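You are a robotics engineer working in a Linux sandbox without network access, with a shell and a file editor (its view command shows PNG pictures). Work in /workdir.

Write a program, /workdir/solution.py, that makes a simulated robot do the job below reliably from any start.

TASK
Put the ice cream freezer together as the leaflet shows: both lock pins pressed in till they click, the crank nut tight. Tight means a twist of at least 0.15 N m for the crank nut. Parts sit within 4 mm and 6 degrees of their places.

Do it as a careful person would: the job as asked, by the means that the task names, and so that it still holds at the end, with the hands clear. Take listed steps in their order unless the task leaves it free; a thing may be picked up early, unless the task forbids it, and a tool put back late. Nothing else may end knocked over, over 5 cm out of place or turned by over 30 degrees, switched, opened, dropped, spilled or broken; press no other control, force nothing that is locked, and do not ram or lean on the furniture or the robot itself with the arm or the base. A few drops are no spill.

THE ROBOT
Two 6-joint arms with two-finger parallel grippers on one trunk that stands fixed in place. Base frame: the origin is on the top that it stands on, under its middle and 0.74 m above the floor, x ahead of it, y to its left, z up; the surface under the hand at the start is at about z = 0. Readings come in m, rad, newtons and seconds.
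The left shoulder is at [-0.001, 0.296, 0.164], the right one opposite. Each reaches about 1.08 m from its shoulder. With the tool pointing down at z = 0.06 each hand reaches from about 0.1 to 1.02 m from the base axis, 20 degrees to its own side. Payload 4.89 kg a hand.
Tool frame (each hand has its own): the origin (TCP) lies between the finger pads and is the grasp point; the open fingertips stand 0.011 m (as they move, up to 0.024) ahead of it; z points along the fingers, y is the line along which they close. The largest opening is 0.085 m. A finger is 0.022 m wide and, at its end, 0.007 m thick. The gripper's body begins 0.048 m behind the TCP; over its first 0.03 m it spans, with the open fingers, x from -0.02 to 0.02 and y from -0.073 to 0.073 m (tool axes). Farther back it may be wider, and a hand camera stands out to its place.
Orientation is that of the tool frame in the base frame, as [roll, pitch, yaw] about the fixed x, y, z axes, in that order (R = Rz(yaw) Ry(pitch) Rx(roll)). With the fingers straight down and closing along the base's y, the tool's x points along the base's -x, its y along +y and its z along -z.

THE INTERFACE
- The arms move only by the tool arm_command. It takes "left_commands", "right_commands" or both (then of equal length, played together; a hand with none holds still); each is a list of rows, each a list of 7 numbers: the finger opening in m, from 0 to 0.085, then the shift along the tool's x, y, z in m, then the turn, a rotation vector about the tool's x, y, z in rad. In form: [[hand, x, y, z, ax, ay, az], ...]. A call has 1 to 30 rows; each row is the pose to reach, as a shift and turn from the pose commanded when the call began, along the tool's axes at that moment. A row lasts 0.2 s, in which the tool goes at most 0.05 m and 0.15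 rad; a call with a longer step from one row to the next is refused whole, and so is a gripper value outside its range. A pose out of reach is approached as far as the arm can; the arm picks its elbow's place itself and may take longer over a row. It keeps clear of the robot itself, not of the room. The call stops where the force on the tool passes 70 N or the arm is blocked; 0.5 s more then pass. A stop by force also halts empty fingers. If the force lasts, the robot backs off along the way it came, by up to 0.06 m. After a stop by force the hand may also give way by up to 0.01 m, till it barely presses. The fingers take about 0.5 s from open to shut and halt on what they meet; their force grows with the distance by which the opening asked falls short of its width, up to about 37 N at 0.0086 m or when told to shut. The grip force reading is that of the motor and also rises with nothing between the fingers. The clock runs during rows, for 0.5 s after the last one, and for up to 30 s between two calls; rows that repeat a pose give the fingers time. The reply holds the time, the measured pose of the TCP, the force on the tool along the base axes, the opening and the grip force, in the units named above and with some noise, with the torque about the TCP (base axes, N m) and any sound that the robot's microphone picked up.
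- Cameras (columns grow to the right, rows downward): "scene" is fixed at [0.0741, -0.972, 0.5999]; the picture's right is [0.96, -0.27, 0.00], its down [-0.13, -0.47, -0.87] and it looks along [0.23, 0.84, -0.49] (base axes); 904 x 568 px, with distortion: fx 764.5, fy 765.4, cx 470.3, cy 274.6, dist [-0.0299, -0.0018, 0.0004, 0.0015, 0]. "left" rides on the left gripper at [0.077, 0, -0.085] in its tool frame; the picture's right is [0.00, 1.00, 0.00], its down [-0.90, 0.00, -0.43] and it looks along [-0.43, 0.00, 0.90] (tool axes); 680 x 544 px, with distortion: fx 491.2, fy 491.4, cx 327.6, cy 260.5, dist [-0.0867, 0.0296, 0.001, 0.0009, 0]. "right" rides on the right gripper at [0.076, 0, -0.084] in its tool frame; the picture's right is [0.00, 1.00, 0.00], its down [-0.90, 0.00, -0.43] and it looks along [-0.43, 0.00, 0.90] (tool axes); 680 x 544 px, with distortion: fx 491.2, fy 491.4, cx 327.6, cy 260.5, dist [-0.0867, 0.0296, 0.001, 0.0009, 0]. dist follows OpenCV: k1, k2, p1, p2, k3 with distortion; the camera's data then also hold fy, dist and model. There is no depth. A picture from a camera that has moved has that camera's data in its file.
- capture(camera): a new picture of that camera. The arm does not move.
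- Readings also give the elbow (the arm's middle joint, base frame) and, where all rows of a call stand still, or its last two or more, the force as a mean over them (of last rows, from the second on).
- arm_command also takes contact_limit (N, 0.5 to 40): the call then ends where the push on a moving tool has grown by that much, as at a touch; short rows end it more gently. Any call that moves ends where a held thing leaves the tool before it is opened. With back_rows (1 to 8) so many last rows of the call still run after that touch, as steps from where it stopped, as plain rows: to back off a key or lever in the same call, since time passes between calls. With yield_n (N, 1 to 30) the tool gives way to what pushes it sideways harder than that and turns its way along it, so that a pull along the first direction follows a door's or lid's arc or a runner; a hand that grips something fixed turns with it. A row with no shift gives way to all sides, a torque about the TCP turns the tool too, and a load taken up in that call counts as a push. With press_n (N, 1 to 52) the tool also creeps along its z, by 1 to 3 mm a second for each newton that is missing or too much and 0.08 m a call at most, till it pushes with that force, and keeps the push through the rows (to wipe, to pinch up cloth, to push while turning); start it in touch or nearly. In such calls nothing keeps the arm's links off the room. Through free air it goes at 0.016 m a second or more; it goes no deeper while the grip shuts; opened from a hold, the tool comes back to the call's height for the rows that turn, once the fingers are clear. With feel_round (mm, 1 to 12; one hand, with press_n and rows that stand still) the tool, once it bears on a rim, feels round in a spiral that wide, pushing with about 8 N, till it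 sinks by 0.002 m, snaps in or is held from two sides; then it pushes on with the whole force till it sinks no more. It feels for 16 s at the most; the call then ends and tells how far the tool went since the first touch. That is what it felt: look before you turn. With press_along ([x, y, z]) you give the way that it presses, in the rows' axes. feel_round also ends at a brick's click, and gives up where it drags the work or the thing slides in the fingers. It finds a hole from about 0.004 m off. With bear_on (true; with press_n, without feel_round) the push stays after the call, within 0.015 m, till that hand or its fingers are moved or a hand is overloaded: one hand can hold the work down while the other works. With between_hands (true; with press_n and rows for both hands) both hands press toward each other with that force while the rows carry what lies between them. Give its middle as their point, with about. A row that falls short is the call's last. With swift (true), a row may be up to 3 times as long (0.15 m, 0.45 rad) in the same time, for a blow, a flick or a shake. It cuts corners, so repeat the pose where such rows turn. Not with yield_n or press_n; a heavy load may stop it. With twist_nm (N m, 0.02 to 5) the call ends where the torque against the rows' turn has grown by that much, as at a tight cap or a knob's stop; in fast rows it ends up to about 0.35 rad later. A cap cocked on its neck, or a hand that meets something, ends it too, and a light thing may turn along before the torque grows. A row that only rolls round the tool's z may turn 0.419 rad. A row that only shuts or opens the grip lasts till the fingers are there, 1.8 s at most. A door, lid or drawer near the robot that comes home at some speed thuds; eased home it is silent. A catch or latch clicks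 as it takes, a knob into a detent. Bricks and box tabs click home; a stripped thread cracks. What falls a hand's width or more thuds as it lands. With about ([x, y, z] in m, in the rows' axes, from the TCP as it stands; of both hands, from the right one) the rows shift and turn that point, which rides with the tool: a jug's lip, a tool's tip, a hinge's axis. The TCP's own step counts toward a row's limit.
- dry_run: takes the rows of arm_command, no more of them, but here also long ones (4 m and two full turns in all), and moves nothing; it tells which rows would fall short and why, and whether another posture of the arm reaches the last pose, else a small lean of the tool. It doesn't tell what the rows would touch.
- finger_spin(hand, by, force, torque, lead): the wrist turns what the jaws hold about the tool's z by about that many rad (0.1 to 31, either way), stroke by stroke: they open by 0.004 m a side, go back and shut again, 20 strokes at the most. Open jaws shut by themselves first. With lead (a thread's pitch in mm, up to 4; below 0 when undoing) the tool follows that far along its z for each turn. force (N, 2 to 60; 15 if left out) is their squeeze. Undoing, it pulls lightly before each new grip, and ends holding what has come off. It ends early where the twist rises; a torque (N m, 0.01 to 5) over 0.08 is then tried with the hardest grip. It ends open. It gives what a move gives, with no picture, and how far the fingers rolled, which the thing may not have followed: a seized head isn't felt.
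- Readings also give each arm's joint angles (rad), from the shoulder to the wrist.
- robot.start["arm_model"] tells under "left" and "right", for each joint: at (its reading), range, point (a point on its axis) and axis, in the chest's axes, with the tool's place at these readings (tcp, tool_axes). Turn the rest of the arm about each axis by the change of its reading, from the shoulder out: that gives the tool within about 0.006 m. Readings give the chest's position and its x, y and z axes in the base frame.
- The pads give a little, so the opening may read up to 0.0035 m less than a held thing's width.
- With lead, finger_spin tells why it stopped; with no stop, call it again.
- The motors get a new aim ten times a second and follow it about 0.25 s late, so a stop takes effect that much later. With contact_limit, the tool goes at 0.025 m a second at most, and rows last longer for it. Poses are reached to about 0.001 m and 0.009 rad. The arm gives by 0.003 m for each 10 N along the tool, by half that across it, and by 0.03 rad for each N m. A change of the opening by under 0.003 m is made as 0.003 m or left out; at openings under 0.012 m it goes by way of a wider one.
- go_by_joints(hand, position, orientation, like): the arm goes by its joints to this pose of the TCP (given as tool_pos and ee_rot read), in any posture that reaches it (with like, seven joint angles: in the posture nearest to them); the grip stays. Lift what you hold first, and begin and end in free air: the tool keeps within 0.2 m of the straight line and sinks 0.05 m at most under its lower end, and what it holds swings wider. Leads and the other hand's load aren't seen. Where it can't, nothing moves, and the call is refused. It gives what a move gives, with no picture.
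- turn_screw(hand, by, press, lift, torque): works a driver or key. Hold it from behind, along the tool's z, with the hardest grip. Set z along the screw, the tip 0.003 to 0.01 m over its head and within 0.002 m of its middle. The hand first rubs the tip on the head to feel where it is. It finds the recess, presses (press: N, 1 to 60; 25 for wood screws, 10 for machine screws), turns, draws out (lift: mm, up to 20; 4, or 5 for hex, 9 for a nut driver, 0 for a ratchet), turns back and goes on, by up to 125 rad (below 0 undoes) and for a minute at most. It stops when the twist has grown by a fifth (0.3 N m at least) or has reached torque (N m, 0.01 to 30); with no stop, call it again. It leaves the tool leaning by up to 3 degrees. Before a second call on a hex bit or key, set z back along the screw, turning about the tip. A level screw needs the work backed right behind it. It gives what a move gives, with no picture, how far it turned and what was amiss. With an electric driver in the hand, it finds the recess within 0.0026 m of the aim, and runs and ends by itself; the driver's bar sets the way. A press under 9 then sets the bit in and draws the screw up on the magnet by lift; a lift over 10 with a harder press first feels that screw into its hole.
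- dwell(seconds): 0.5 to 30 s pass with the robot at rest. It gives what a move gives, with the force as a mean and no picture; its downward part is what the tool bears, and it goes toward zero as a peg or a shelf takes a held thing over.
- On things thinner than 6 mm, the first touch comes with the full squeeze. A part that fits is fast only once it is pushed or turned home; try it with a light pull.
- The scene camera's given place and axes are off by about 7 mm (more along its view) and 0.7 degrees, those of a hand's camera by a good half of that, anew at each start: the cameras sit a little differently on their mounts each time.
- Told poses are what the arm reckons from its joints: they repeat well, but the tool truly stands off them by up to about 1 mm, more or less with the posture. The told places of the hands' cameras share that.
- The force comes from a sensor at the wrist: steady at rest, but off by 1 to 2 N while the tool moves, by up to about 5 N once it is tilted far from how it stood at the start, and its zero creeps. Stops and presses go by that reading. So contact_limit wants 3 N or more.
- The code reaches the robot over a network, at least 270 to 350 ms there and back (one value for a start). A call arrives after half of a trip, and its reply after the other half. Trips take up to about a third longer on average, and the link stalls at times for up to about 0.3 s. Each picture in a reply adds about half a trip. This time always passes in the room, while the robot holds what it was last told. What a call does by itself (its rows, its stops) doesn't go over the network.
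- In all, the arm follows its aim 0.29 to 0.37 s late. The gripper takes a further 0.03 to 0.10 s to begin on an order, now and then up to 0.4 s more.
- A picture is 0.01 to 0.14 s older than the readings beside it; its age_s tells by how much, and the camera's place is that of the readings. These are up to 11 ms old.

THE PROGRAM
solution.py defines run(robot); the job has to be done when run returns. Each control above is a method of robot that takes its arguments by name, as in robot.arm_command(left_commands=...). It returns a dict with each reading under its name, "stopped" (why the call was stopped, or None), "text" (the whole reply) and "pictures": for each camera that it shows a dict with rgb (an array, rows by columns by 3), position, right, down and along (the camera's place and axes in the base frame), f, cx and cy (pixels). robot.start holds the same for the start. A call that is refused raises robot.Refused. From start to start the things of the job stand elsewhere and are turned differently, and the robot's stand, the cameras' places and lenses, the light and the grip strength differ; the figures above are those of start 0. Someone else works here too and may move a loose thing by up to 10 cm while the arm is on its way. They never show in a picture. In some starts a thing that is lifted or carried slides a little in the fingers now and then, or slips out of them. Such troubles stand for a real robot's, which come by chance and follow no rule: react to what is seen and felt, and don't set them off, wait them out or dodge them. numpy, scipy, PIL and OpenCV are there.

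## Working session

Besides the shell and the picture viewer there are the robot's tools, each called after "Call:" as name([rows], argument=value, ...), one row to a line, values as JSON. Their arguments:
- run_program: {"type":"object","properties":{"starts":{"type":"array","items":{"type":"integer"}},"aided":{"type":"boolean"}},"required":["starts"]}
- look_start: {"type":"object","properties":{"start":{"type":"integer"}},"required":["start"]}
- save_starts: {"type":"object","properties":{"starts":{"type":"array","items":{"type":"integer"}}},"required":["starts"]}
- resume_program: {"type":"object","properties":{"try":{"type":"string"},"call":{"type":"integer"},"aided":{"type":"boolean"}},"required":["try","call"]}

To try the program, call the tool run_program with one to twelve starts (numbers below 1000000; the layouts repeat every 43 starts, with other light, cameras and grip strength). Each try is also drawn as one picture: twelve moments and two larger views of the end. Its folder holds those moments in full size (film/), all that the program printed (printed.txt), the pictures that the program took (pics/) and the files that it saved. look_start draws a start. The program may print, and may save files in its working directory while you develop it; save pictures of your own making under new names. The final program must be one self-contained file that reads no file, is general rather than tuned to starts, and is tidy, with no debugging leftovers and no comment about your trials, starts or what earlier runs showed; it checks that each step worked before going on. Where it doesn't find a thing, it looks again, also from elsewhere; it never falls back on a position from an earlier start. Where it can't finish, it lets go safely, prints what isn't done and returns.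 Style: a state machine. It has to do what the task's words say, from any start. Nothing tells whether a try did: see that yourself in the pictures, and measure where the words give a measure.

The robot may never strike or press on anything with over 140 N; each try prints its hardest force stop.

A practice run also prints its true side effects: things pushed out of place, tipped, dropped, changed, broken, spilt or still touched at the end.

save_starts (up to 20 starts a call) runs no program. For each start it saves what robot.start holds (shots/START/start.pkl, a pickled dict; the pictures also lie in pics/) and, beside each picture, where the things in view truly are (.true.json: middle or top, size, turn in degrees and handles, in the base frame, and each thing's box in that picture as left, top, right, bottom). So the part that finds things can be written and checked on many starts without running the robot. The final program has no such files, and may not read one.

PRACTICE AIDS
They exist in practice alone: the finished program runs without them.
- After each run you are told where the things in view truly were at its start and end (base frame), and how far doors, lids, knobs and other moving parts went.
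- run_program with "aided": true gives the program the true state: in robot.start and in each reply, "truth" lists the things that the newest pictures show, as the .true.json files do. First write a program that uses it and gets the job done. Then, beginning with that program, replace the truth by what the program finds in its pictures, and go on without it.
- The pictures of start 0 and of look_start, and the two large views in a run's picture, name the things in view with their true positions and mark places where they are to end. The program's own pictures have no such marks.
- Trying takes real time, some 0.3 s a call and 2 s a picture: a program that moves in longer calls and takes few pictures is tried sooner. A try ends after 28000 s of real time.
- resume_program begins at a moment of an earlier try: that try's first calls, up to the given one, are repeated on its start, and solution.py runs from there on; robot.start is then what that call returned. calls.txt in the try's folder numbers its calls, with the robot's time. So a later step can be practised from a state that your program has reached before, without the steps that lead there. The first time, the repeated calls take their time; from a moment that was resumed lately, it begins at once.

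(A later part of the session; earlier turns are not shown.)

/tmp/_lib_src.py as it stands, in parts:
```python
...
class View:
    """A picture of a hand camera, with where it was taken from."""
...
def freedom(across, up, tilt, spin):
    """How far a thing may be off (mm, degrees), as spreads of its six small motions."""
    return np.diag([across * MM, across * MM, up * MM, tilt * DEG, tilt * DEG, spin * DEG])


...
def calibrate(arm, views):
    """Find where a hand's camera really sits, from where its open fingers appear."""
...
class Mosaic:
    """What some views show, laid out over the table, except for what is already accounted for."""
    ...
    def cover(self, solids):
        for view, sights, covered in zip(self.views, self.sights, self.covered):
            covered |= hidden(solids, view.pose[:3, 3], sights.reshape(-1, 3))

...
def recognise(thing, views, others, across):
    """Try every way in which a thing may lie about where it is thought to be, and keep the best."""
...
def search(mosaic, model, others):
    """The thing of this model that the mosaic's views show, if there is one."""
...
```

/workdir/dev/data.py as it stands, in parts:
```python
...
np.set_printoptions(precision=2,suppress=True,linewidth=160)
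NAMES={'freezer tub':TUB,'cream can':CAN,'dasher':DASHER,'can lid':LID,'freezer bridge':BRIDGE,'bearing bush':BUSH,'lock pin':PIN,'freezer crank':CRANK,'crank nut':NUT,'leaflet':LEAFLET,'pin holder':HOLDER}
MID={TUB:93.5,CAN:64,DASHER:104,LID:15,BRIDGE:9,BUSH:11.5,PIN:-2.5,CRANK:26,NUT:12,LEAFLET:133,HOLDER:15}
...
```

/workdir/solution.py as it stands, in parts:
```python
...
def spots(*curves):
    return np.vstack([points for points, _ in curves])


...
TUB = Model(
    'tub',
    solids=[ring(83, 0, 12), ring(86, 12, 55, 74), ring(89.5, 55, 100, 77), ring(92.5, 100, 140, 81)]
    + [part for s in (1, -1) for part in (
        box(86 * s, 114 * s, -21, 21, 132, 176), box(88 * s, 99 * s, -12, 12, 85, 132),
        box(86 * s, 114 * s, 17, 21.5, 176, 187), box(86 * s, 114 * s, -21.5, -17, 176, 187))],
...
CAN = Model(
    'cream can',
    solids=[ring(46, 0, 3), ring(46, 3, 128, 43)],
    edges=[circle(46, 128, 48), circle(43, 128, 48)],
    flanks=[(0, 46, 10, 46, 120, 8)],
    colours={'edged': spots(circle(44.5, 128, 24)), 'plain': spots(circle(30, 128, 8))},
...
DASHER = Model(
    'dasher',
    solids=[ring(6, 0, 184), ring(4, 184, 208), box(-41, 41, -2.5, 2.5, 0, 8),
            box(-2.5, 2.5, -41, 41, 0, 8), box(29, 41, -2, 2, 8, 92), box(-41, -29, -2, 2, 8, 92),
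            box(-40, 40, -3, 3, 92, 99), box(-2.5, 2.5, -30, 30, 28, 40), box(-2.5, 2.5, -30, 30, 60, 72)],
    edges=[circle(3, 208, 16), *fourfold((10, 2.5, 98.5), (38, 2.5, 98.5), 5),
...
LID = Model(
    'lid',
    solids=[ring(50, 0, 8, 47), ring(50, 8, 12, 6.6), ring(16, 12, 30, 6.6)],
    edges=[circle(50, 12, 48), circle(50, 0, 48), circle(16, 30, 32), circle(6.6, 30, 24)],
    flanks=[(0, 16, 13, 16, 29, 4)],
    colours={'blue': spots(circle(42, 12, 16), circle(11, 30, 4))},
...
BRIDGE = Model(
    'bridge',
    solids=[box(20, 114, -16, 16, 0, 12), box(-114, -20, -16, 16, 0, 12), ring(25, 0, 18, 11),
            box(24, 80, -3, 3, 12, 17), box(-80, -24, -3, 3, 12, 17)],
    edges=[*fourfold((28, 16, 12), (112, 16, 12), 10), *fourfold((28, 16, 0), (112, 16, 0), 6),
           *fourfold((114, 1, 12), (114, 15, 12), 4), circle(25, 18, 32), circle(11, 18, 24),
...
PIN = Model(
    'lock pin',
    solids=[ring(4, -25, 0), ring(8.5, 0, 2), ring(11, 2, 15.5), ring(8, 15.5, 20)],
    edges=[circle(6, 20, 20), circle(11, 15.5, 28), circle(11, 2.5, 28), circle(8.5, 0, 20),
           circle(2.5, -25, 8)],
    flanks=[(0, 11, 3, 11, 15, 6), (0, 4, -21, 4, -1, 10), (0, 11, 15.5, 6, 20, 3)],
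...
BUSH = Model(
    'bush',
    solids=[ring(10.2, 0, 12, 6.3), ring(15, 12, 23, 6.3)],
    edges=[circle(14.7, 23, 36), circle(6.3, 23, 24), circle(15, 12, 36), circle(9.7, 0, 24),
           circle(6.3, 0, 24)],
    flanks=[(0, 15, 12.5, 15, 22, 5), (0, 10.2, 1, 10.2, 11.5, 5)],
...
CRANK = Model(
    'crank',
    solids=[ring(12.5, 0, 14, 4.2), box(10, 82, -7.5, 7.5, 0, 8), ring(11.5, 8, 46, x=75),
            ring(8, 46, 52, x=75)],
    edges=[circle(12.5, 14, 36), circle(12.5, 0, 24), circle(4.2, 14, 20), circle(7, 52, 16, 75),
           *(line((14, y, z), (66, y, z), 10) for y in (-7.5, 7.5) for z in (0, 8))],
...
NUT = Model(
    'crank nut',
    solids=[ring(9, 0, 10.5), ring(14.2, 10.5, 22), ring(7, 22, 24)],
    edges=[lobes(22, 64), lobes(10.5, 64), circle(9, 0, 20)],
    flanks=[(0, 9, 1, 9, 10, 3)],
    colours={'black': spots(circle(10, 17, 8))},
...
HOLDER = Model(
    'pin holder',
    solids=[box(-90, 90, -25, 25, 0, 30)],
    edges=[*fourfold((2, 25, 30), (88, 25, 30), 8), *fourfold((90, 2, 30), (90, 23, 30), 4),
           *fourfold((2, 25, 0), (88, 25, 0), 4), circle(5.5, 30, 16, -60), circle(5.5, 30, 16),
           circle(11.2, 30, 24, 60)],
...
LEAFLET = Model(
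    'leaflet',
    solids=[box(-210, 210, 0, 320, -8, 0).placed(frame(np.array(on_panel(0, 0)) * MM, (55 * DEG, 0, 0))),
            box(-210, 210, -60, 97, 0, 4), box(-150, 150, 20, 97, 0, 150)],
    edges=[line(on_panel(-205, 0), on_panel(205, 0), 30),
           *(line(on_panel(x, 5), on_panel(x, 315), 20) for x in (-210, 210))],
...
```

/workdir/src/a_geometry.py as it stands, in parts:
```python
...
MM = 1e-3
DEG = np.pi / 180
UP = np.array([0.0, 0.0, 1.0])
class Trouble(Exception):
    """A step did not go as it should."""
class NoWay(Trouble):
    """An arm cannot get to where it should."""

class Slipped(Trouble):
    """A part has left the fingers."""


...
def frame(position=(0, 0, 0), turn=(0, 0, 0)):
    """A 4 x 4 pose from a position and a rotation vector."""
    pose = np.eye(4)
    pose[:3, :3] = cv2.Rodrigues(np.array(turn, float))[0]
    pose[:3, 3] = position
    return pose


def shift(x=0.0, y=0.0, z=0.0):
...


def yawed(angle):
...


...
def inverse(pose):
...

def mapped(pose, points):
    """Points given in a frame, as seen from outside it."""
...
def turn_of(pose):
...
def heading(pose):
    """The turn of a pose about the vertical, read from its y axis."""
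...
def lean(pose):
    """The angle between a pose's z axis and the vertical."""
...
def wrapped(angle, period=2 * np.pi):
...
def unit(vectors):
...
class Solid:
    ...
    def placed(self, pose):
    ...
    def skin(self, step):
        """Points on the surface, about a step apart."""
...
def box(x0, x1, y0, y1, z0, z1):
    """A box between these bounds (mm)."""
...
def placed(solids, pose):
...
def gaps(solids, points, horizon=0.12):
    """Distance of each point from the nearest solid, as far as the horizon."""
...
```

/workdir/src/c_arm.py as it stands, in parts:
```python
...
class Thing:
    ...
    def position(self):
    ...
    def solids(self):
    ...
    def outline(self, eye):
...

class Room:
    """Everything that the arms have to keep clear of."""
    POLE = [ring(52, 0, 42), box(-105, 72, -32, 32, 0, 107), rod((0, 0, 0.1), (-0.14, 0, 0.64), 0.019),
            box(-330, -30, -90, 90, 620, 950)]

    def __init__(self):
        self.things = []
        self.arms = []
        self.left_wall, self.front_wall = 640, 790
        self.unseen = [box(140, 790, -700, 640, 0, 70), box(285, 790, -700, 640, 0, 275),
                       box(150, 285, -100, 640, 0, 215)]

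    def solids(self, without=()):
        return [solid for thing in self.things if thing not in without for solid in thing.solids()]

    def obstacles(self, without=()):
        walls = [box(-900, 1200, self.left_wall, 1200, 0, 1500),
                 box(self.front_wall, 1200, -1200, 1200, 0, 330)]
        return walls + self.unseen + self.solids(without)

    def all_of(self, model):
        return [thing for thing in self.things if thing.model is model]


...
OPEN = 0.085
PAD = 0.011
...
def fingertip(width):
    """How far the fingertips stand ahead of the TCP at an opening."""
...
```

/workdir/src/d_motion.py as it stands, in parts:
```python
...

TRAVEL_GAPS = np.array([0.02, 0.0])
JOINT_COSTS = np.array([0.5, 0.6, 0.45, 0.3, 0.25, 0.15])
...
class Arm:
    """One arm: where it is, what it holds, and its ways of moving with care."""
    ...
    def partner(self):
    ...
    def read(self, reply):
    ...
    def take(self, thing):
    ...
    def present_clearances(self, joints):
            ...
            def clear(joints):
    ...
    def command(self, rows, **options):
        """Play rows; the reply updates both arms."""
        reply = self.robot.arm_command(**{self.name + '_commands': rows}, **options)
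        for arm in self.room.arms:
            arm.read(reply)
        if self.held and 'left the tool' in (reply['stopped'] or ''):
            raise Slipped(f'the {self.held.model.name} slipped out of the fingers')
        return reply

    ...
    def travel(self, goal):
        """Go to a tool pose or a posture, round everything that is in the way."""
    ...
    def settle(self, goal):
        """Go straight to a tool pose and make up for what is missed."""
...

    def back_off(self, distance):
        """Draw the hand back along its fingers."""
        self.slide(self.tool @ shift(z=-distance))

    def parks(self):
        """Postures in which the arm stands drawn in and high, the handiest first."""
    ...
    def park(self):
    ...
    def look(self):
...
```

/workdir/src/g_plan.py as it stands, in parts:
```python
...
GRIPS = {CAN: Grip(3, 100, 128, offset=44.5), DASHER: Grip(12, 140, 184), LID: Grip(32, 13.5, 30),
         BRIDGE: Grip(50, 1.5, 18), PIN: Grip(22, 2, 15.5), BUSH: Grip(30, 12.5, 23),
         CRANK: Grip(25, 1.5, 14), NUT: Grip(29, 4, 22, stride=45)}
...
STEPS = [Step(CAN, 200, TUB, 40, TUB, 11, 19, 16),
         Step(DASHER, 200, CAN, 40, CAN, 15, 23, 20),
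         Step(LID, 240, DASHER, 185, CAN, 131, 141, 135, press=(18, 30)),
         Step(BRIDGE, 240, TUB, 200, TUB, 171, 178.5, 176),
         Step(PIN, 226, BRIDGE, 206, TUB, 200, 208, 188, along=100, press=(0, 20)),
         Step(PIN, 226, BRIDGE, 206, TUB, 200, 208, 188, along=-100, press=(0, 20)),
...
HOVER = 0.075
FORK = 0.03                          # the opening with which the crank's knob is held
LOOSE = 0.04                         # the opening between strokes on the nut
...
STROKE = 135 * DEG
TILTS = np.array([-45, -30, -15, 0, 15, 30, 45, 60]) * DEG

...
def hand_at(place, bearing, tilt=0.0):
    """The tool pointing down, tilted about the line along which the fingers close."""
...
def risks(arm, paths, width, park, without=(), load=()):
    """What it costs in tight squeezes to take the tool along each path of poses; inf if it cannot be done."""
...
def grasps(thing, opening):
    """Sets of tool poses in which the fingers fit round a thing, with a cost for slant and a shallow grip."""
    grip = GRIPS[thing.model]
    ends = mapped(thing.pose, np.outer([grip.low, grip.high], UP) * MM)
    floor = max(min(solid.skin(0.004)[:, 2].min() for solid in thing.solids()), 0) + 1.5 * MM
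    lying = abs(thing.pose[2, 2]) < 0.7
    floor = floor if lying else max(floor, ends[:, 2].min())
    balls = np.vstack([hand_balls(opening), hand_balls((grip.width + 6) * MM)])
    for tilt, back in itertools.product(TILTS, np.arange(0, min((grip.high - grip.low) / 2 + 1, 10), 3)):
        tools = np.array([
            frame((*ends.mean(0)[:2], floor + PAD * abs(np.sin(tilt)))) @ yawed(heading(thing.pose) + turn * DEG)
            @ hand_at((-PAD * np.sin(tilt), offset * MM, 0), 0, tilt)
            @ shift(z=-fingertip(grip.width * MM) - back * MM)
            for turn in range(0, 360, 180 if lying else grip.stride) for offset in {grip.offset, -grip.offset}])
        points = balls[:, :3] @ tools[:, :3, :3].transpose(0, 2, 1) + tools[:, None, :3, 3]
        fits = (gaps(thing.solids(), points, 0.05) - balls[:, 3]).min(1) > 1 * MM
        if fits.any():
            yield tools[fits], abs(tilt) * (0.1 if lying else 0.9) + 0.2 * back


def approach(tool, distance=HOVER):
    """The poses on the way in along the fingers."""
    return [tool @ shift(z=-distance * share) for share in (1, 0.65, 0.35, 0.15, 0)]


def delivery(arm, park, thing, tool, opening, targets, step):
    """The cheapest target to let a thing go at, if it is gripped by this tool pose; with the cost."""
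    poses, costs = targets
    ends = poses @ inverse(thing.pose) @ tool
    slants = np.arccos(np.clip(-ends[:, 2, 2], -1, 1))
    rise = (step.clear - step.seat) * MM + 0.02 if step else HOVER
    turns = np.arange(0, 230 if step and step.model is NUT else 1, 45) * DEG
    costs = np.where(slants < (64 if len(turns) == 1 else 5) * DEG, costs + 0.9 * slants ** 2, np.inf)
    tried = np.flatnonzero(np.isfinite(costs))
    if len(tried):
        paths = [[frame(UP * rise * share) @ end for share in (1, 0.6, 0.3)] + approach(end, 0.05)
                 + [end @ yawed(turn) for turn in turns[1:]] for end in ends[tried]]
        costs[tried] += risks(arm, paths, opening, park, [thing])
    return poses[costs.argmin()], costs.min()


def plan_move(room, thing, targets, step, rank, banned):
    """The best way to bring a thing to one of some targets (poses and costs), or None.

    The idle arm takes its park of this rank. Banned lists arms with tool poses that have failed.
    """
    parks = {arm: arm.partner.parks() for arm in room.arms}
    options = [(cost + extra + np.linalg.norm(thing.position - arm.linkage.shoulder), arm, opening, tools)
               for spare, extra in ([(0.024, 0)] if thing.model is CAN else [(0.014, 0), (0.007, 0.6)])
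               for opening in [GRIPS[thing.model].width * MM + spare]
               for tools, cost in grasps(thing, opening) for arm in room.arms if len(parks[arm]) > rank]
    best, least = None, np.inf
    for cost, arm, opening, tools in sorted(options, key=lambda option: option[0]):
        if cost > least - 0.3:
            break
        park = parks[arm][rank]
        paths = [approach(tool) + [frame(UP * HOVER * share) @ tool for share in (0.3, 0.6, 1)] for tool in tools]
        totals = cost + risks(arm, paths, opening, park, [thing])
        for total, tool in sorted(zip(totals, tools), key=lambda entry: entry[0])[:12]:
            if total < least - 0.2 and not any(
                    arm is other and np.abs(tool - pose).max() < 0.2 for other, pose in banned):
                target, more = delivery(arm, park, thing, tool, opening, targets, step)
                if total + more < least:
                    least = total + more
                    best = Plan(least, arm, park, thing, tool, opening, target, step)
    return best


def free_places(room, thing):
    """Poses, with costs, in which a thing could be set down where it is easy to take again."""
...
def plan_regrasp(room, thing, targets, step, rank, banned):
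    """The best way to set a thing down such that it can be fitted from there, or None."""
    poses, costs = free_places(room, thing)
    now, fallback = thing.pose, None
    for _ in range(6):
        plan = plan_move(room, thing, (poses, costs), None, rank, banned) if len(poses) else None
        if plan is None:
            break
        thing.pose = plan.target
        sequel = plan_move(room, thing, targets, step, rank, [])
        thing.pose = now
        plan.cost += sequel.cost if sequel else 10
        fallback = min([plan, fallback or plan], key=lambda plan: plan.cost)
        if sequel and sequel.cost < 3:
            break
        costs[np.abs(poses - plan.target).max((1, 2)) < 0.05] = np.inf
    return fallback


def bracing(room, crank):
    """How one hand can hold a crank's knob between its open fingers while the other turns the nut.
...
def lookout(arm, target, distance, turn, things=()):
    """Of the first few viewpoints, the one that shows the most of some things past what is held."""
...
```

View /workdir/dev/v.png

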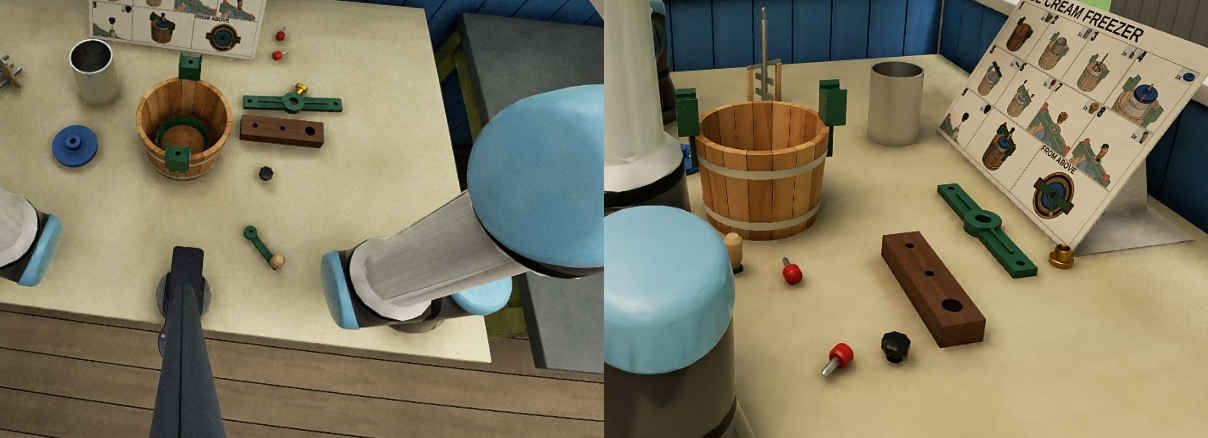

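```bash
cd /workdir && python - <<'EOF'
p='src/g_plan.py'; s=open(p).read()
old=s[s.index("    for tilt, back in itertools.product(TILTS, np.arange(0, min("):s.index("def approach(")]
new='''    bearing = np.arctan2(thing.pose[1, 2], thing.pose[0, 2]) if lying else heading(thing.pose)
    middle = ends.mean(0)
    backs = np.arange(0, min((grip.high - grip.low) / 2 + 1, 10), 3)
    for tilt, back, roll in itertools.product(TILTS, backs, (0, -0.2, 0.2) if lying else (0,)):
        tools = np.array([
            frame(middle) @ yawed(bearing + turn * DEG) @ frame(turn=(roll, 0, 0))
            @ hand_at((-PAD * np.sin(tilt), offset * MM, floor + PAD * abs(np.sin(tilt)) - middle[2]), 0, tilt)
            @ shift(z=-fingertip(grip.width * MM) - back * MM)
            for turn in range(0, 360, 180 if lying else grip.stride) for offset in {grip.offset, -grip.offset}])
        points = balls[:, :3] @ tools[:, :3, :3].transpose(0, 2, 1) + tools[:, None, :3, 3]
        fits = (gaps(thing.solids(), points, 0.05) - balls[:, 3]).min(1) > 1 * MM
        if fits.any():
            yield tools[fits], abs(tilt) * (0.1 if lying else 0.9) + 0.2 * back + 3 * abs(roll)


'''
s=s.replace(old,new)
s=s.replace('''    poses, costs = targets
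    ends = poses @ inverse(thing.pose) @ tool
''','''    poses, costs = targets
    grasp = inverse(thing.pose) @ tool
    if step is None and not thing.model.period:
        spin = np.arctan2(grasp[0, 1], grasp[1, 1])
        poses, costs = np.vstack([poses @ yawed(spin), poses @ yawed(spin + np.pi)]), np.tile(costs, 2)
    ends = poses @ grasp
''')
s=s.replace("costs[np.abs(poses - plan.target).max((1, 2)) < 0.05] = np.inf","costs[np.abs(poses - plan.target)[:, :, 2:].max((1, 2)) < 0.05] = np.inf")
open(p,'w').write(s)
EOF
cat > src/h_job.py <<'EOF'


# -------------------------------------------------------------------- the job

State = Enum('State', 'SURVEY CHOOSE PICK CARRY SET_DOWN INSERT PRESS START_NUT BRACE TIGHTEN '
                      'RECOVER FINISH GIVE_UP END')

SEARCH_ORDER = [[LEAFLET], [TUB], [CAN], [LID], [DASHER], [HOLDER, BRIDGE, BUSH], [CRANK], [PIN], [PIN], [NUT]]
SURVEYS = [[(0.54, 0.22, 0), (0.36, 0.38, -90), (0.33, 0.10, -90)],
           [(0.16, 0.10, -90), (0.24, 0.52, -90), (0.62, 0.46, 0), (0.56, 0.0, 0)]]
TOUCH = 5            # N
TWIST = 0.3          # N m with which the nut is tightened
TIGHT = 0.22         # N m that it must then bear


def raised(pose, height):
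    """The same pose at another height (mm)."""
    return shift(z=height * MM - pose[2, 3]) @ pose


def on_axis(thing, along, height):
    """The point at a height (mm) on a thing's axis, or on a parallel along its x (mm)."""
    foot = mapped(thing.pose, (along * MM, 0, 0))
    return foot + thing.pose[:3, 2] * (height * MM - foot[2]) / thing.pose[2, 2]


class Job:
    """The state machine. Each state is a method that returns the next state."""

    def __init__(self, robot):
        self.robot = robot
        self.room = Room()
        self.arms = [Arm(robot, name, self.room) for name in ('left', 'right')]
        self.uncalibrated = {arm: [View(robot.start['pictures'][arm.name], arm)] for arm in self.arms}
        self.freezer = []       # the tub and what is in or on it
        self.done = 0           # steps of the leaflet
        self.plan = None
        self.banned = []
        self.effort = 0         # plans and troubles in the present step

    def run(self):
        state = State.SURVEY
        while state is not State.END:
            try:
                state = getattr(self, state.name.lower())()
            except (Trouble, self.robot.Refused) as trouble:
                print(f'{state.name}: {trouble}')
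                self.effort += 1
                if state in (State.FINISH, State.GIVE_UP):
                    return
                state = State.RECOVER if self.effort < 16 else State.GIVE_UP

    @property
    def step(self):
        return STEPS[self.done]

    @property
    def carrier(self):
        return next((arm for arm in self.arms if arm.held), None)

    def part(self, model):
        return next(thing for thing in self.freezer if thing.model is model)

    def loose(self, model=None):
        return [thing for thing in self.room.things
                if thing not in self.freezer and thing.model in ([model] if model else GRIPS)]

    def advance(self):
        print(f'{self.step.model.name}: in place')
        self.done, self.effort, self.banned = self.done + 1, 0, []
        return State.CHOOSE if self.done < len(STEPS) else State.FINISH

    # ------------------------------------------------------------------ looking

    def survey(self):
        """Look over the table with both hands, and from more places if something is not found."""
        views = []
        for arm in self.arms:
            arm.park()
        for spots_ in SURVEYS:
            for arm in self.arms:
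                for x, y, turn in spots_:
                    side = arm.linkage.side
                    try:
                        arm.travel(lookout(arm, (x, y * side, 0), 0.56, turn * side * DEG))
                    except NoWay:
                        continue
                    views.append(arm.look())
                arm.park()
                if arm in self.uncalibrated:
                    calibrate(arm, [view for view in views if view.arm is arm] + self.uncalibrated.pop(arm))
            missing = self.take_stock(views)
            if not missing:
                break
            print('not found:', ', '.join(model.name for model in missing))
        if TUB in missing:
            raise Trouble('the tub is not found')
        return State.CARRY if self.carrier else State.CHOOSE

    def take_stock(self, views):
        """Find everything anew in some views; tells which of the needed things are missing."""
        room, mosaic = self.room, Mosaic(views)
        if self.freezer and fit(self.freezer, views, [], freedom(4, 0.5, 0.01, 2)).trust < 0.45:
            moved = search(mosaic, TUB, [])
            if moved is None:
                return [TUB]
            tub = self.freezer[0].pose
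            turn = wrapped(heading(moved.pose) - heading(tub), np.pi)
            for thing in self.freezer:
                thing.pose = frame(moved.position, UP * turn) @ frame(-tub[:3, 3]) @ thing.pose
        known = self.freezer + [arm.held for arm in self.arms if arm.held]
        things, spare, missing = list(known), [thing.model for thing in known], []
        others = [solid for thing in self.freezer for solid in thing.solids()]
        mosaic.cover(others)
        for group in SEARCH_ORDER:
            covered = len(others)
            for model in group:
                if model in spare:
                    spare.remove(model)
                elif thing := search(mosaic, model, others):
                    things.append(thing)
                    others += thing.solids()
                elif model is not HOLDER:
                    missing.append(model)
            mosaic.cover(others[covered:])
        room.things = things
        room.left_wall, room.front_wall = (mosaic.left_end + 0.05) / MM, (mosaic.front_end + 0.05) / MM
        room.unseen = [box(570, 790, -400, 400, 0, 275)] if LEAFLET in missing else []
        self.freezer = self.freezer or room.all_of(TUB)
        return missing

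    def confirm(self, thing, views, across):
        """Measure a loose thing again; tells whether it is still about where it was."""
        trial = copy.copy(thing)
        found = recognise(trial, views, self.room.solids([thing]), across).trust > 0.42
        if found:
            thing.pose = trial.pose
        return found

    def sight_freezer(self, views, parts=()):
        """Measure the freezer as a whole, and then some of its parts on their own."""
        room, held = self.room, [arm.held for arm in self.arms]
        trials = [copy.copy(thing) for thing in self.freezer]
        if fit(trials, views, room.solids(self.freezer + held), freedom(2, 0.7, 0.01, 0.7)).trust < 0.4:
            raise Lost('the freezer is not where it was')
        for thing, trial in zip(self.freezer, trials):
            thing.pose = trial.pose
        for thing in parts:
            fit([thing], views, room.solids([thing] + held), freedom(0.8, 0.2, 0.3 * (thing.model is DASHER), 0.2))

    def sight_held(self, view):
        """Measure how the part sits in the fingers, allowing that it may have slid."""
        arm, view = view.arm, copy.copy(view)
        view.load = []
        pivot = mapped(arm.tool, (0, 0, fingertip(arm.width) - 0.008))
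        axes = np.kron(np.eye(2), arm.tool[:3, :3])
        own_turn = np.r_[np.cross(arm.held.position - pivot, arm.held.pose[:3, 2]), arm.held.pose[:3, 2]]
        tries = []
        for slide, turn, bonus in ((0.6, 1, 0.04), (2, 4, 0.02), (6, 12, 0)):
            spread = axes @ np.diag([slide * MM, 0.25 * MM, slide * MM, 0.5 * DEG, turn * DEG, 0.3 * DEG])
            spread = np.c_[spread, own_turn * turn * DEG * bool(arm.held.model.period)]
            trial = copy.copy(arm.held)
            match = fit([trial], [view], self.room.solids([arm.held]), spread, 1.3, pivot)
            tries.append((match.trust + bonus, trial.pose))
        trust, pose = max(tries, key=lambda entry: entry[0])
        if trust > 0.42:
            arm.held.pose = pose
            arm.take(arm.held)

    # ----------------------------------------------------------------- choosing

    def targets(self):
        """The poses, with costs, in which the present step's part may be put into the freezer."""
        step, tub = self.step, self.freezer[0]
        turns = np.arange(0, 360, {BRIDGE: 180, CRANK: 30}.get(step.model, 20)) * DEG
        turns -= 50 * DEG * (step.model is CRANK)
        poses = np.array([tub.pose @ shift(step.along * MM, 0, max(step.seat, step.lowest) * MM) @ yawed(turn)
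                          for turn in turns])
        costs = np.zeros(len(poses))
        if step.model is CRANK:
            costs = np.array([min(bracing(self.room, Thing(CRANK, pose))[0], 8) for pose in poses])
            costs += 0.8 * np.abs(wrapped(turns + 50 * DEG, np.pi))
        return poses, costs

    def choose(self):
        """Plan the next move: fit the part if that can be done in one go, else rearrange."""
        self.effort += 1
        if self.effort > 16:
            return State.GIVE_UP
        room, step, things = self.room, self.step, self.loose(self.step.model)
        if not things:
            raise Lost(f'the {step.model.name} is not found')
        neighbours = sorted(((min(gaps(thing.solids(), spots(other.outline(UP))).min() for thing in things), other)
                             for other in self.loose() if other not in things), key=lambda entry: entry[0])
        riders = [other for gap, other in neighbours
                  if gap < 3 * MM and spots(other.outline(UP))[:, 2].min() > 5 * MM]
        targets = self.targets()
        for rank in range(6):
            plans = [] if riders else [plan_move(room, thing, targets, step, rank, self.banned) for thing in things]
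            if not riders and not any(plan and plan.cost < 4 for plan in plans):
                regrasps = [plan_regrasp(room, thing, targets, step, rank, self.banned) for thing in things]
                plans += regrasps
            for other in riders or [other for gap, other in neighbours if gap < 0.07]:
                if not any(plans):
                    plans.append(plan_move(room, other, free_places(room, other), None, rank, self.banned))
            if any(plans):
                self.plan = min(filter(None, plans), key=lambda plan: plan.cost + (plan.step is None))
                return State.PICK
        self.banned = []
        raise Lost(f'no way is found to take the {step.model.name}')

    # ------------------------------------------------------------ moving a part

    def pick(self):
        plan = self.plan
        arm, thing, grip = plan.arm, plan.thing, GRIPS[plan.thing.model]
        planned = copy.copy(thing)
        arm.partner.travel(plan.park)
        arm.travel(lookout(arm, mapped(thing.pose, UP * grip.high * MM), 0.3, heading(plan.tool)))
        views = [arm.look()]
        if not self.confirm(thing, views, 4):
            raise Lost(f'the {thing.model.name} is not where it was')
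        if displacement(planned, thing) > 5 * MM:
            return State.CHOOSE
        try:
            arm.grip(plan.opening)
            arm.travel(carried(planned, thing, plan.tool) @ shift(z=-HOVER))
            views.append(arm.look())
            if not self.confirm(thing, views[1:], 2) or displacement(planned, thing) > 7 * MM:
                raise Lost(f'the {thing.model.name} has moved')
            tool = carried(planned, thing, plan.tool)
            arm.settle(tool @ shift(z=-HOVER + 0.01))
            if arm.slide(tool, 0.005, contact_limit=TOUCH):
                raise NoWay(f'the fingers met something on their way to the {thing.model.name}')
        except NoWay:
            self.banned.append((arm, plan.tool))
            raise
        arm.settle(tool)
        arm.grip(0)
        if abs(arm.width / MM - grip.width) > (3.5 if grip.width > 5 else 2):
            arm.grip(plan.opening)
            raise Lost(f'the fingers do not hold the {thing.model.name}')
        middle = mapped(inverse(arm.tool) @ thing.pose, UP * (grip.low + grip.high) / 2 * MM)[1]
        off_centre = np.copysign(grip.offset * MM, middle) - middle
        thing.pose = frame(arm.tool[:3, 1] * off_centre) @ thing.pose
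        arm.take(thing)
        arm.slide(shift(z=HOVER) @ arm.tool, 0.012)
        return State.CARRY

    def carry(self):
        """See how the part sits in the fingers, and decide where it can go from there."""
        arm, plan = self.carrier, self.plan
        thing = arm.held
        self.sight_held(arm.look())
        for step in dict.fromkeys([plan.step, None]):
            targets = self.targets() if step else free_places(self.room, thing)
            if plan.step is None:
                targets = np.r_[[plan.target], targets[0]], np.r_[-3, targets[1]]
            target, cost = delivery(arm, arm.partner.joints, thing, arm.tool, plan.opening, targets, step)
            if np.isfinite(cost):
                plan.target, plan.step = target, step
                return State.INSERT if step else State.SET_DOWN
        raise NoWay(f'there is no place for the {thing.model.name}')

    def let_go(self, arm):
        """Open the fingers, draw them back and look at what was held."""
        arm.held = None
        arm.grip(self.plan.opening)
        arm.back_off(0.05)
        return arm.look()

    def set_down(self):
        arm, target = self.carrier, self.plan.target
        thing = arm.held
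        arm.travel(shift(z=0.05) @ target @ inverse(arm.hold))
        self.sight_held(arm.look())
        tool = target @ inverse(arm.hold)
        arm.slide(shift(z=0.015) @ tool, 0.005, contact_limit=TOUCH)
        arm.slide(shift(z=-0.004) @ tool, 0.002, contact_limit=TOUCH)
        if not self.confirm(thing, [self.let_go(arm)], 5):
            raise Lost(f'the {thing.model.name} did not stay where it was put')
        return State.CHOOSE

    def insert(self):
        """Line the part up with what it goes into or onto, and lower it till it rests."""
        arm, step = self.carrier, self.step
        thing, guide, base = arm.held, self.part(step.guide), self.part(step.base)
        parts = [part for part in dict.fromkeys([guide, base]) if part.model is not TUB]
        level = inverse(self.freezer[0].pose) @ self.plan.target

        def tool_at(part, height):
            turned = self.freezer[0].pose @ level
            turned[:3, 3] = on_axis(part, step.along, height)
            return turned @ inverse(arm.hold)

        arm.travel(lookout(arm, on_axis(guide, step.along, step.clear - 30), self.sighting_distance(arm),
                           heading(tool_at(guide, step.clear)), [guide, base]))
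        views = [arm.look()]
        self.sight_freezer(views, parts)
        arm.travel(tool_at(guide, step.clear + 10))
        for attempt in range(3):
            views[1:] = [arm.look()]
            self.sight_held(views[1])
            views[1].load = placed(arm.load, arm.tool)
            self.sight_freezer(views, parts)
            arm.settle(tool_at(guide, step.clear))
            for part, height in ((guide, step.led), (base, step.highest + 3), (base, step.lowest)):
                if thing.position[2] > height * MM and not self.lower(arm, tool_at(part, height), step.highest):
                    break
            if thing.position[2] < step.highest * MM:
                break
            print(f'the {thing.model.name} sticks {thing.position[2] / MM - step.seat:.0f} mm above its place')
            arm.slide(shift(z=(step.clear + 10) * MM - thing.position[2]) @ arm.tool, 0.01)
        else:
            self.plan.step = None
            raise Trouble(f'the {thing.model.name} does not go in')
        self.freezer.append(thing)
        if thing.model is NUT:
            return State.START_NUT
        view = self.let_go(arm)
        self.check_seat(thing, view)
        return State.PRESS if step.press and thing.position[2] > (step.seat + 1) * MM else self.advance()

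    def sighting_distance(self, arm):
        """How far the camera must be from the freezer's top for the load to stay clear of it."""
        return 0.16 + max((solid.skin(0.02)[:, 2].max() for solid in arm.load), default=0.03)

    def lower(self, arm, tool, highest):
        """Lower what is held to a tool pose, feeling round where it catches; tells whether it got there."""
        for _ in range(2):
            far = np.linalg.norm((tool - arm.tool)[:3, 3]) > 0.05
            if not arm.slide(tool, 0.005 if far else 0.0025, contact_limit=TOUCH + 1):
                return True
            before = arm.held.position[2]
            if before < highest * MM:
                break
            down = (-arm.tool[2, :3]).tolist()
            arm.command(arm.rows([arm.tool] * 2), press_n=9, feel_round=4, press_along=down)
            arm.relax()
            if not highest * MM < arm.held.position[2] < before - 1.5 * MM:
                break
            tool = frame((arm.tool - tool)[:3, 3] * (1, 1, 0)) @ tool
        return False

    def check_seat(self, thing, view):
        """Make sure from a picture that a part has stayed where it was let go."""
        trial = copy.copy(thing)
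        spin = 2 if thing.model.period else 0.01
        match = fit([trial], [view], self.room.solids([thing]), freedom(1.5, 1, 1, spin))
        if match.count > 20 and (match.trust < 0.36 or displacement(thing, trial) > 6 * MM):
            self.freezer.remove(thing)
            raise Lost(f'the {thing.model.name} is not in its place')

    # ---------------------------------------------------------- pressing home

    def over(self, place, opening, without):
        """The handiest arm and upright tool pose that put the fingertips on a place."""
        tools = [hand_at(place + UP * fingertip(opening), turn * DEG) for turn in range(0, 360, 15)]
        options = []
        for arm in self.arms:
            costs = risks(arm, [approach(tool) for tool in tools], opening, arm.partner.parks()[0], without)
            costs += (arm is not self.plan.arm) + [0.1 * np.abs(turn_of(inverse(arm.tool) @ tool)[2]) for tool in tools]
            options.append((costs.min(), arm, tools[costs.argmin()]))
        cost, arm, tool = min(options, key=lambda option: option[0])
        if not np.isfinite(cost):
            raise NoWay('no hand can get over the freezer')
        arm.partner.park()
        arm.grip(opening)
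        arm.travel(tool @ shift(z=-0.04))
        return arm, tool

    def press(self):
        """Press the part home with the fingertips, harder each time, till it is down at its seat."""
        step, thing = self.step, self.freezer[-1]
        opening, face = step.press[0] * MM, step.press[1] * MM
        arm, tool = self.over(thing.position + UP * face, opening, [thing, self.part(DASHER)])
        seat = (step.seat * MM + face) + fingertip(opening)
        goal = shift(z=seat - 0.002 - tool[2, 3]) @ tool
        arm.settle(tool @ shift(z=-0.008))
        if not arm.slide(goal, 0.002, contact_limit=TOUCH):
            raise Trouble(f'the fingers do not find the {thing.model.name}')
        clicked = False
        for force in (28, 28, 38, 50):
            reply = arm.command(arm.rows([arm.tool] * 10), press_n=force)
            clicked |= bool(reply.get('heard'))
            proud = arm.tool[2, 3] - seat
            if proud < (2 if clicked else 0.8) * MM:
                break
        arm.relax()
        thing.pose = raised(thing.pose, step.seat + max(proud / MM, 0))
        arm.back_off(0.05)
        if proud > 2 * MM:
            raise Trouble(f'the {thing.model.name} stays {proud / MM:.0f} mm proud')
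        return self.advance()

    # ------------------------------------------------------------------ the nut

    def stroke(self, arm, angle):
        """Turn the nut in the fingers while pressing on it, which keeps the dasher from turning along."""
        count = int(np.ceil(angle / 0.3))
        rows = [[0.0, 0, 0, 0, 0, 0, angle * share] for share in np.linspace(0, 1, count + 1)]
        arm.command(rows[:1] * 3, press_n=11)
        reply = arm.command(rows[1:] + rows[-1:], press_n=11, twist_nm=TWIST)
        arm.relax()
        return bool(reply['stopped'])

    def start_nut(self):
        """Give the nut its first turn, so that it is safe to let go."""
        arm = self.carrier
        arm.held = None
        self.stroke(arm, 225 * DEG)
        self.let_go(arm)
        return State.BRACE

    def brace(self):
        """Put one hand's open fingers round the crank's knob, and the other hand's round the nut."""
        crank, nut = self.part(CRANK), self.part(NUT)
        arm = self.plan.arm
        arm.partner.park()
        arm.travel(lookout(arm, crank.position, 0.28, heading(arm.tool)))
        views = [arm.look()]
        tries = [Thing(CRANK, frame(crank.position) @ yawed(turn * DEG)) for turn in range(0, 360, 10)]
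        others = self.room.solids([crank])
        crank.pose = max(tries, key=lambda trial: fit([trial], views, others, freedom(0.5, 1, 2, 4)).merit).pose
        self.check_seat(nut, views[0])
        _, helper, fork, self.stroke_start = bracing(self.room, crank)
        if helper is None:
            raise NoWay('no hand can get at the crank')
        self.helper = helper
        helper.partner.park()
        helper.grip(FORK)
        helper.travel(fork @ shift(z=-HOVER))
        planned = copy.copy(crank)
        fit([crank], [helper.look()], others, freedom(1, 1, 0.5, 1))
        fork = carried(planned, crank, fork)
        helper.settle(fork @ shift(z=-HOVER + 0.01))
        if helper.slide(fork, 0.005, contact_limit=TOUCH):
            raise Trouble('the fingers do not get round the crank\'s knob')
        return State.TIGHTEN

    def tighten(self):
        arm, nut = self.helper.partner, self.part(NUT)
        arm.grip(LOOSE)
        start = self.stroke_start
        arm.travel(start @ shift(z=-0.06))
        fit([nut], [arm.look()], self.room.solids([nut]), freedom(1, 0.5, 0.01, 20))
        start[:2, 3] = nut.position[:2]
        arm.settle(start @ shift(z=-0.05))
        if arm.slide(start, 0.005, contact_limit=TOUCH):
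            raise Trouble('the fingers do not get round the nut')
        for _ in range(26):
            arm.settle(start)
            arm.grip(0)
            stopped = self.stroke(arm, STROKE)
            twist = self.twist(arm) if stopped else 0
            arm.grip(LOOSE)
            if twist > TIGHT:
                print(f'crank nut: tight with {twist:.2f} N m')
                return self.advance()
            arm.roll(wrapped(turn_of(inverse(arm.tool) @ start)[2]))
        raise Trouble('the nut does not get tight')

    def twist(self, arm):
        """The twist that the nut bears in a small, slow turn."""
        arm.command([[0.0, 0, 0, 0, 0, 0, angle] for angle in (0.02, 0.04, 0.06, 0.08, 0.1, 0.1, 0.1, 0.1)])
        return arm.torque[2]

    # ------------------------------------------------- troubles, and the end

    def withdraw(self):
        """Take the hands out of wherever they are, lifting what they hold."""
        for arm in sorted(self.arms, key=lambda arm: arm.tool[2, 2]):
            arm.relax()
            if arm.held and abs(arm.width / MM - GRIPS[arm.held.model].width) > 5:
                arm.held = None
            if not arm.held and arm.opening == 0 and arm.width > 2 * MM:
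                arm.grip(min(arm.width + 0.012, OPEN))
            for _ in range(5):
                if arm.present_clearances(arm.joints[None])[0, 0] > 0.012:
                    break
                arm.slide(shift(z=0.04) @ arm.tool if arm.held else arm.tool @ shift(z=-0.04), 0.01)

    def recover(self):
        self.withdraw()
        if len(self.freezer) > self.done + 1:
            return State.BRACE if self.step.model is NUT else State.PRESS
        return State.SURVEY

    def finish(self):
        self.withdraw()
        for arm in self.arms:
            arm.park()
        if self.done == len(STEPS):
            print('The freezer is put together.')
        return State.END

    def give_up(self):
        """Put down what is held, clear the hands and say what is left."""
        print('Not done:', ', '.join(step.model.name for step in STEPS[self.done:]))
        self.withdraw()
        if self.carrier:
            self.plan.step = None
            self.carry()
            self.set_down()
        return State.FINISH


def run(robot):
    Job(robot).run()
EOF
python - <<'EOF'
p='/workdir/src/a_geometry.py'; s=open(p).read()
s=s.replace('''class Slipped(Trouble):
    """A part has left the fingers."""
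''','''class Lost(Trouble):
    """A thing is not where it should be."""
''')
open(p,'w').write(s)
p='/workdir/src/d_motion.py'; s=open(p).read()
s=s.replace('''            raise Slipped(f'the {self.held.model.name} slipped out of the fingers')
''','''            name, self.held = self.held.model.name, None
            raise Lost(f'the {name} slipped out of the fingers')
''')
s=s.replace('''    def back_off(self''','''    def roll(self, angle):
        """Turn the tool about its own axis."""
        count = int(abs(angle) / 0.35) + 1
        self.command([[self.opening, 0, 0, 0, 0, 0, angle * (row + 1) / count] for row in range(count)])

    def relax(self):
        """Give way till the hand no longer bears down on anything."""
        for _ in range(3):
            if self.force[2] > 4:
                self.command(self.rows([shift(z=(self.force[2] - 1) / STIFFNESS) @ self.tool] * 2))

    def back_off(self''')
s=s.replace("TRAVEL_GAPS = np","STIFFNESS = 2400    # N per m\nTRAVEL_GAPS = np")
open(p,'w').write(s)
p='/workdir/src/c_arm.py'; s=open(p).read()
s=s.replace('''class Room:''','''def carried(before, after, pose):
    """A pose that has come along with a thing, as far as the thing's symmetry lets one tell."""
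    model = before.model
    if not model.period or model.period < np.pi:
        axis = np.cross(before.pose[:3, 2], after.pose[:3, 2])
        turn = unit(axis) * np.arccos(np.clip(before.pose[:3, 2] @ after.pose[:3, 2], -1, 1))
    else:
        turn = UP * wrapped(heading(after.pose) - heading(before.pose), model.period)
    return frame(after.position, turn) @ frame(-before.position) @ pose


def displacement(before, after):
    """How far any edge of a thing has moved."""
    points = mapped(before.pose, spots(*before.model.edges))
    return np.linalg.norm(mapped(carried(before, after, np.eye(4)), points) - points, axis=1).max()


class Room:''')
open(p,'w').write(s)
EOF
cat > dev/debug.py <<'EOF'


# ===== debug wrapper (dev builds only) =====
import time as _time, pickle as _pickle
_NAMES={'freezer tub':TUB,'cream can':CAN,'dasher':DASHER,'can lid':LID,'freezer bridge':BRIDGE,'bearing bush':BUSH,'lock pin':PIN,'freezer crank':CRANK,'crank nut':NUT,'leaflet':LEAFLET,'pin holder':HOLDER}
_MID={TUB:93.5,CAN:64,DASHER:104,LID:15,BRIDGE:9,BUSH:11.5,PIN:-2.5,CRANK:26,NUT:12,LEAFLET:133,HOLDER:15}
class _Rob:
    def __init__(s,r): s.r=r; s.start=r.start; s.Refused=r.Refused; s.n=0; s.truth=[]; s.t=0
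    def __getattr__(s,k):
        def f(**kw):
            s.n+=1; r=getattr(s.r,k)(**kw)
            if k=='capture': s.truth=r.get('truth',[])
            if k=='arm_command':
                s.t=r['time_s']; h='left' if 'left_commands' in kw else 'right'; o={a:b for a,b in kw.items() if 'commands' not in a and a!='press_along'}
                if r['stopped'] or r.get('heard') or 'press_n' in o:
                    print(f"   #{s.n} {h[0]} {o} z{r[h+'_tool_pos'][2]*1e3:.1f} F{r[h+'_ft_force']} Tz{r[h+'_torque'][2]} w{r[h+'_width']} {r.get('heard') or ''} {(r['stopped'] or '')[11:95].replace('the force on the tool changed by as much as was asked','touch')}")
            return r
        return f
def _err(job,th):
    c=mapped(th.pose,(.0373*(th.model is CRANK),0,_MID[th.model]*MM)); ts=[t for t in job.robot.truth if _NAMES.get(t['name']) is th.model]
    if not ts: return f'{th.model.name[-4:]}:?t{lean(th.pose)/DEG:.1f}'
    t=min(ts,key=lambda t:np.linalg.norm(c-t['centre'])); e=(c-t['centre'])*1e3
    y=f" y{wrapped(heading(th.pose)-t['yaw']*DEG,th.model.period)/DEG:.1f}" if th.model.period>1 else ''
    return f"{th.model.name[-4:]}:({e[0]:.1f},{e[1]:.1f},{e[2]:.1f}) t{lean(th.pose)/DEG:.1f}/{t['tilt']}{y}"
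_last=[]
_fit=fit
def fit(*a,**k):
    m=_fit(*a,**k); _last.append(m); return m
def _wrap(name,after):
    old=getattr(Job,name)
    def f(self,*a,**k):
        _last.clear(); pre=self.carrier.hold.copy() if self.carrier else None
        try: return old(self,*a,**k)
        finally: print(f'   #{self.robot.n} {name}',after(self,pre,*a))
    setattr(Job,name,f)
_ms=lambda ms:' '.join(f'{m.share:.2f}/{m.count}' for m in ms)
def _dh(j,pre):
    d=j.carrier.hold@inverse(pre); return f'd{((j.carrier.hold-pre)[:3,3]*1e3).round(1)} r{(turn_of(d)/DEG).round(1)}'
_wrap('confirm',lambda j,pre,th,*a:_err(j,th)+' '+_ms([max(_last,key=lambda m:m.merit)]))
_wrap('sight_held',lambda j,pre,v:_err(j,j.carrier.held)+' '+_ms(_last)+' '+_dh(j,pre))
_wrap('sight_freezer',lambda j,pre,v,parts=():' '.join(_err(j,t) for t in [j.freezer[0],*parts])+' '+_ms(_last))
_wrap('check_seat',lambda j,pre,th,v:_err(j,th)+f' z{th.position[2]*1e3:.1f} '+_ms(_last))
def _state(name):
    old=getattr(Job,name)
    def f(self):
        t=_time.process_time(); n=self.robot.n
        try: return old(self)
        finally:
            p=self.plan; x=''
            if name in('choose','carry') and p:
                end=p.target@inverse(p.thing.pose)@(p.tool if name=='choose' else p.arm.tool); tl=lambda T: round(np.arctan2(T[2,0],-T[2,2])/DEG)
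                x=f"{p.thing.model.name} {p.arm.name[0]}{'' if p.step else '*'} {tl(p.tool)}>{tl(end)} c{p.cost:.1f} at {p.thing.position.round(3)}"
            print(f'[{name} #{n}-{self.robot.n} t{self.robot.t:.0f} cpu{_time.process_time()-t:.0f}] {x}')
            _dump(self,name)
    setattr(Job,name,f)
def _dump(j,name):
    pass
for _s in State:
    if _s is not State.END: _state(_s.name.lower())
def run(robot):
    Job(_Rob(robot)).run()
EOF
cat > build.sh <<'EOF'
#!/bin/sh
cd /workdir && cat src/[a-z]_*.py > solution.py
[ "$1" = dev ] && cat dev/debug.py >> solution.py
python -m pyflakes solution.py 2>/dev/null; python -m py_compile solution.py
EOF
./build.sh dev; export OMP_NUM_THREADS=1 OPENBLAS_NUM_THREADS=1; (python dev/t_plan.py 1 17 > /tmp/a.txt 2>&1 &  python dev/t_plan.py 4 31 > /tmp/b.txt 2>&1; wait); cat /tmp/a.txt /tmp/b.txt
```

```text
1 24s can l0>0 c1.8 | her l0>0 c0.4 | lid l30>30 c1.0 | dge r0>0 c0.6 | pin NONE/r*15>15 c5.2 | pin r-30>60 c4.9/r*15>15 c3.1 | ush r60>-9 c3.3 | ank r0>0 c0.9 | nut r0>0 c0.5 | l0 l0 l0 l0 l0 l0 l0 r0 r0 r0 r0 l1 2s
17 167s can l0>0 c1.8 | her l0>0 c0.4 | lid l45>45 c1.5 | dge r0>0 c0.6 | pin l30>-60 c2.4 | pin r60>-30 c1.4 | ush NONE/r*60>-30 c12.2 | ank r15>15 c1.0 | nut r0>0 c0.5 | l0 l0 l0 l0 -- l1 l1 r0 r0 r0 r0 l1 2s
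4 151s can l0>0 c1.8 | her l0>0 c0.3 | lid l30>30 c1.0 | dge r0>0 c0.8 | pin r-30>60 c2.4 | pin NONE/r*0>0 c2.9 | ush NONE/r*60>-30 c13.1 | ank r15>15 c0.9 | nut l0>0 c1.0 | l0 l0 l0 l0 l0 l0 l1 r0 r0 r0 r0 l1 2s
31 106s can l0>0 c1.7 | her l0>0 c0.4 | lid l30>30 c1.0 | dge r0>0 c0.6 | pin r60>-30 c1.3 | pin l30>-60 c5.3/r*0>0 c3.5 | ush NONE/r*60>-30 c12.2 | ank r0>0 c0.9 | nut r0>0 c0.5 | l0 l0 l0 l0 l0 l0 l0 r0 r0 r0 r0 l1 2s
```

```bash
cd /workdir && python - <<'EOF'
p='src/g_plan.py'; s=open(p).read()
s=s.replace('''    backs = np.arange(0, min((grip.high - grip.low) / 2 + 1, 10), 3)
    for tilt, back, roll in itertools.product(TILTS, backs, (0, -0.2, 0.2) if lying else (0,)):''','''    for tilt, back, roll in itertools.product(TILTS, (0, 3, 6, 9), (0, -0.2, 0.2) if lying else (0,)):''')
s=s.replace('''        points = balls[:, :3] @ tools[:, :3, :3].transpose(0, 2, 1) + tools[:, None, :3, 3]
        fits = (gaps(thing.solids(), points, 0.05) - balls[:, 3]).min(1) > 1 * MM
        if fits.any():
            yield tools[fits], abs(tilt) * (0.1 if lying else 0.9) + 0.2 * back + 3 * abs(roll)
''','''        depth = (fingertip(grip.width * MM) - mapped(inverse(tools[0]), middle)[2]) / MM
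        points = balls[:, :3] @ tools[:, :3, :3].transpose(0, 2, 1) + tools[:, None, :3, 3]
        fits = (gaps(thing.solids(), points, 0.05) - balls[:, 3]).min(1) > 1 * MM
        if depth > 2 and fits.any():
            yield tools[fits], abs(tilt) * (0.1 if lying else 0.9) + 7 / (depth + 1) - 0.6 + 0.05 * back + 3 * abs(roll)
''')
s=s.replace('''        park = parks[arm][rank]
        paths =''','''        park = parks[arm][rank]
        tools = tools[(tools[:, :3, 2] @ thing.pose[:3, 2] < -np.cos(STEEPEST)) | (step is None)]
        if not len(tools):
            continue
        paths =''')
s=s.replace("sorted(zip(totals, tools), key=lambda entry: entry[0])[:12]:\n            if total < least - 0.2 and not any(\n                    arm is other and np.abs(tool - pose).max() < 0.2 for other, pose in banned):\n",
"sorted(zip(totals, tools), key=lambda entry: entry[0])[:12 if thing.model.period else 2]:\n            if total < least - 0.2:\n")
s=s.replace('''        if not len(tools):
            continue
''','''        tools = [tool for tool in tools
                 if not any(arm is other and np.abs(tool - pose).max() < 0.2 for other, pose in banned)]
        if not tools:
            continue
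''')
s=s.replace("slants < (64 if len(turns) == 1 else 5) * DEG","slants < (STEEPEST if len(turns) == 1 else 5 * DEG)")
s=s.replace("TILTS = np","STEEPEST = 64 * DEG                  # the hand's greatest slant\nTILTS = np")
open(p,'w').write(s)
EOF
./build.sh dev; export OMP_NUM_THREADS=1 OPENBLAS_NUM_THREADS=1; (python dev/t_plan.py 1 17 > /tmp/a.txt 2>&1 &  python dev/t_plan.py 4 31 > /tmp/b.txt 2>&1; wait); cut -d'|' -f1-9 /tmp/a.txt /tmp/b.txt
```

```text
1 16s can l0>0 c1.1 | her l0>0 c0.1 | lid l30>30 c1.6 | dge r0>0 c0.8 | pin NONE/r*0>0 c5.8 | pin r-30>60 c6.5/r*15>15 c3.8 | ush r60>-9 c3.1 | ank r0>0 c1.3 | nut r0>0 c0.6 
17 20s can l0>0 c1.2 | her l0>0 c0.1 | lid l45>45 c1.9 | dge r0>0 c0.8 | pin l30>-60 c2.8 | pin r60>-30 c1.5 | ush NONE/r*60>-30 c12.7 | ank r15>15 c1.8 | nut r0>0 c0.6 
4 30s can l0>0 c1.2 | her l0>0 c0.0 | lid l30>30 c1.6 | dge r0>0 c0.9 | pin r-30>60 c2.7 | pin NONE/r*0>0 c3.4 | ush NONE/r*60>-30 c13.6 | ank r15>15 c1.7 | nut l0>0 c1.1 
31 16s can l0>0 c1.1 | her l0>0 c0.1 | lid l30>30 c1.5 | dge r0>0 c0.8 | pin r60>-30 c1.4 | pin l30>-60 c8.1/r*0>0 c3.0 | ush NONE/r*60>-30 c12.7 | ank r0>0 c1.2 | nut r0>0 c0.6 
```

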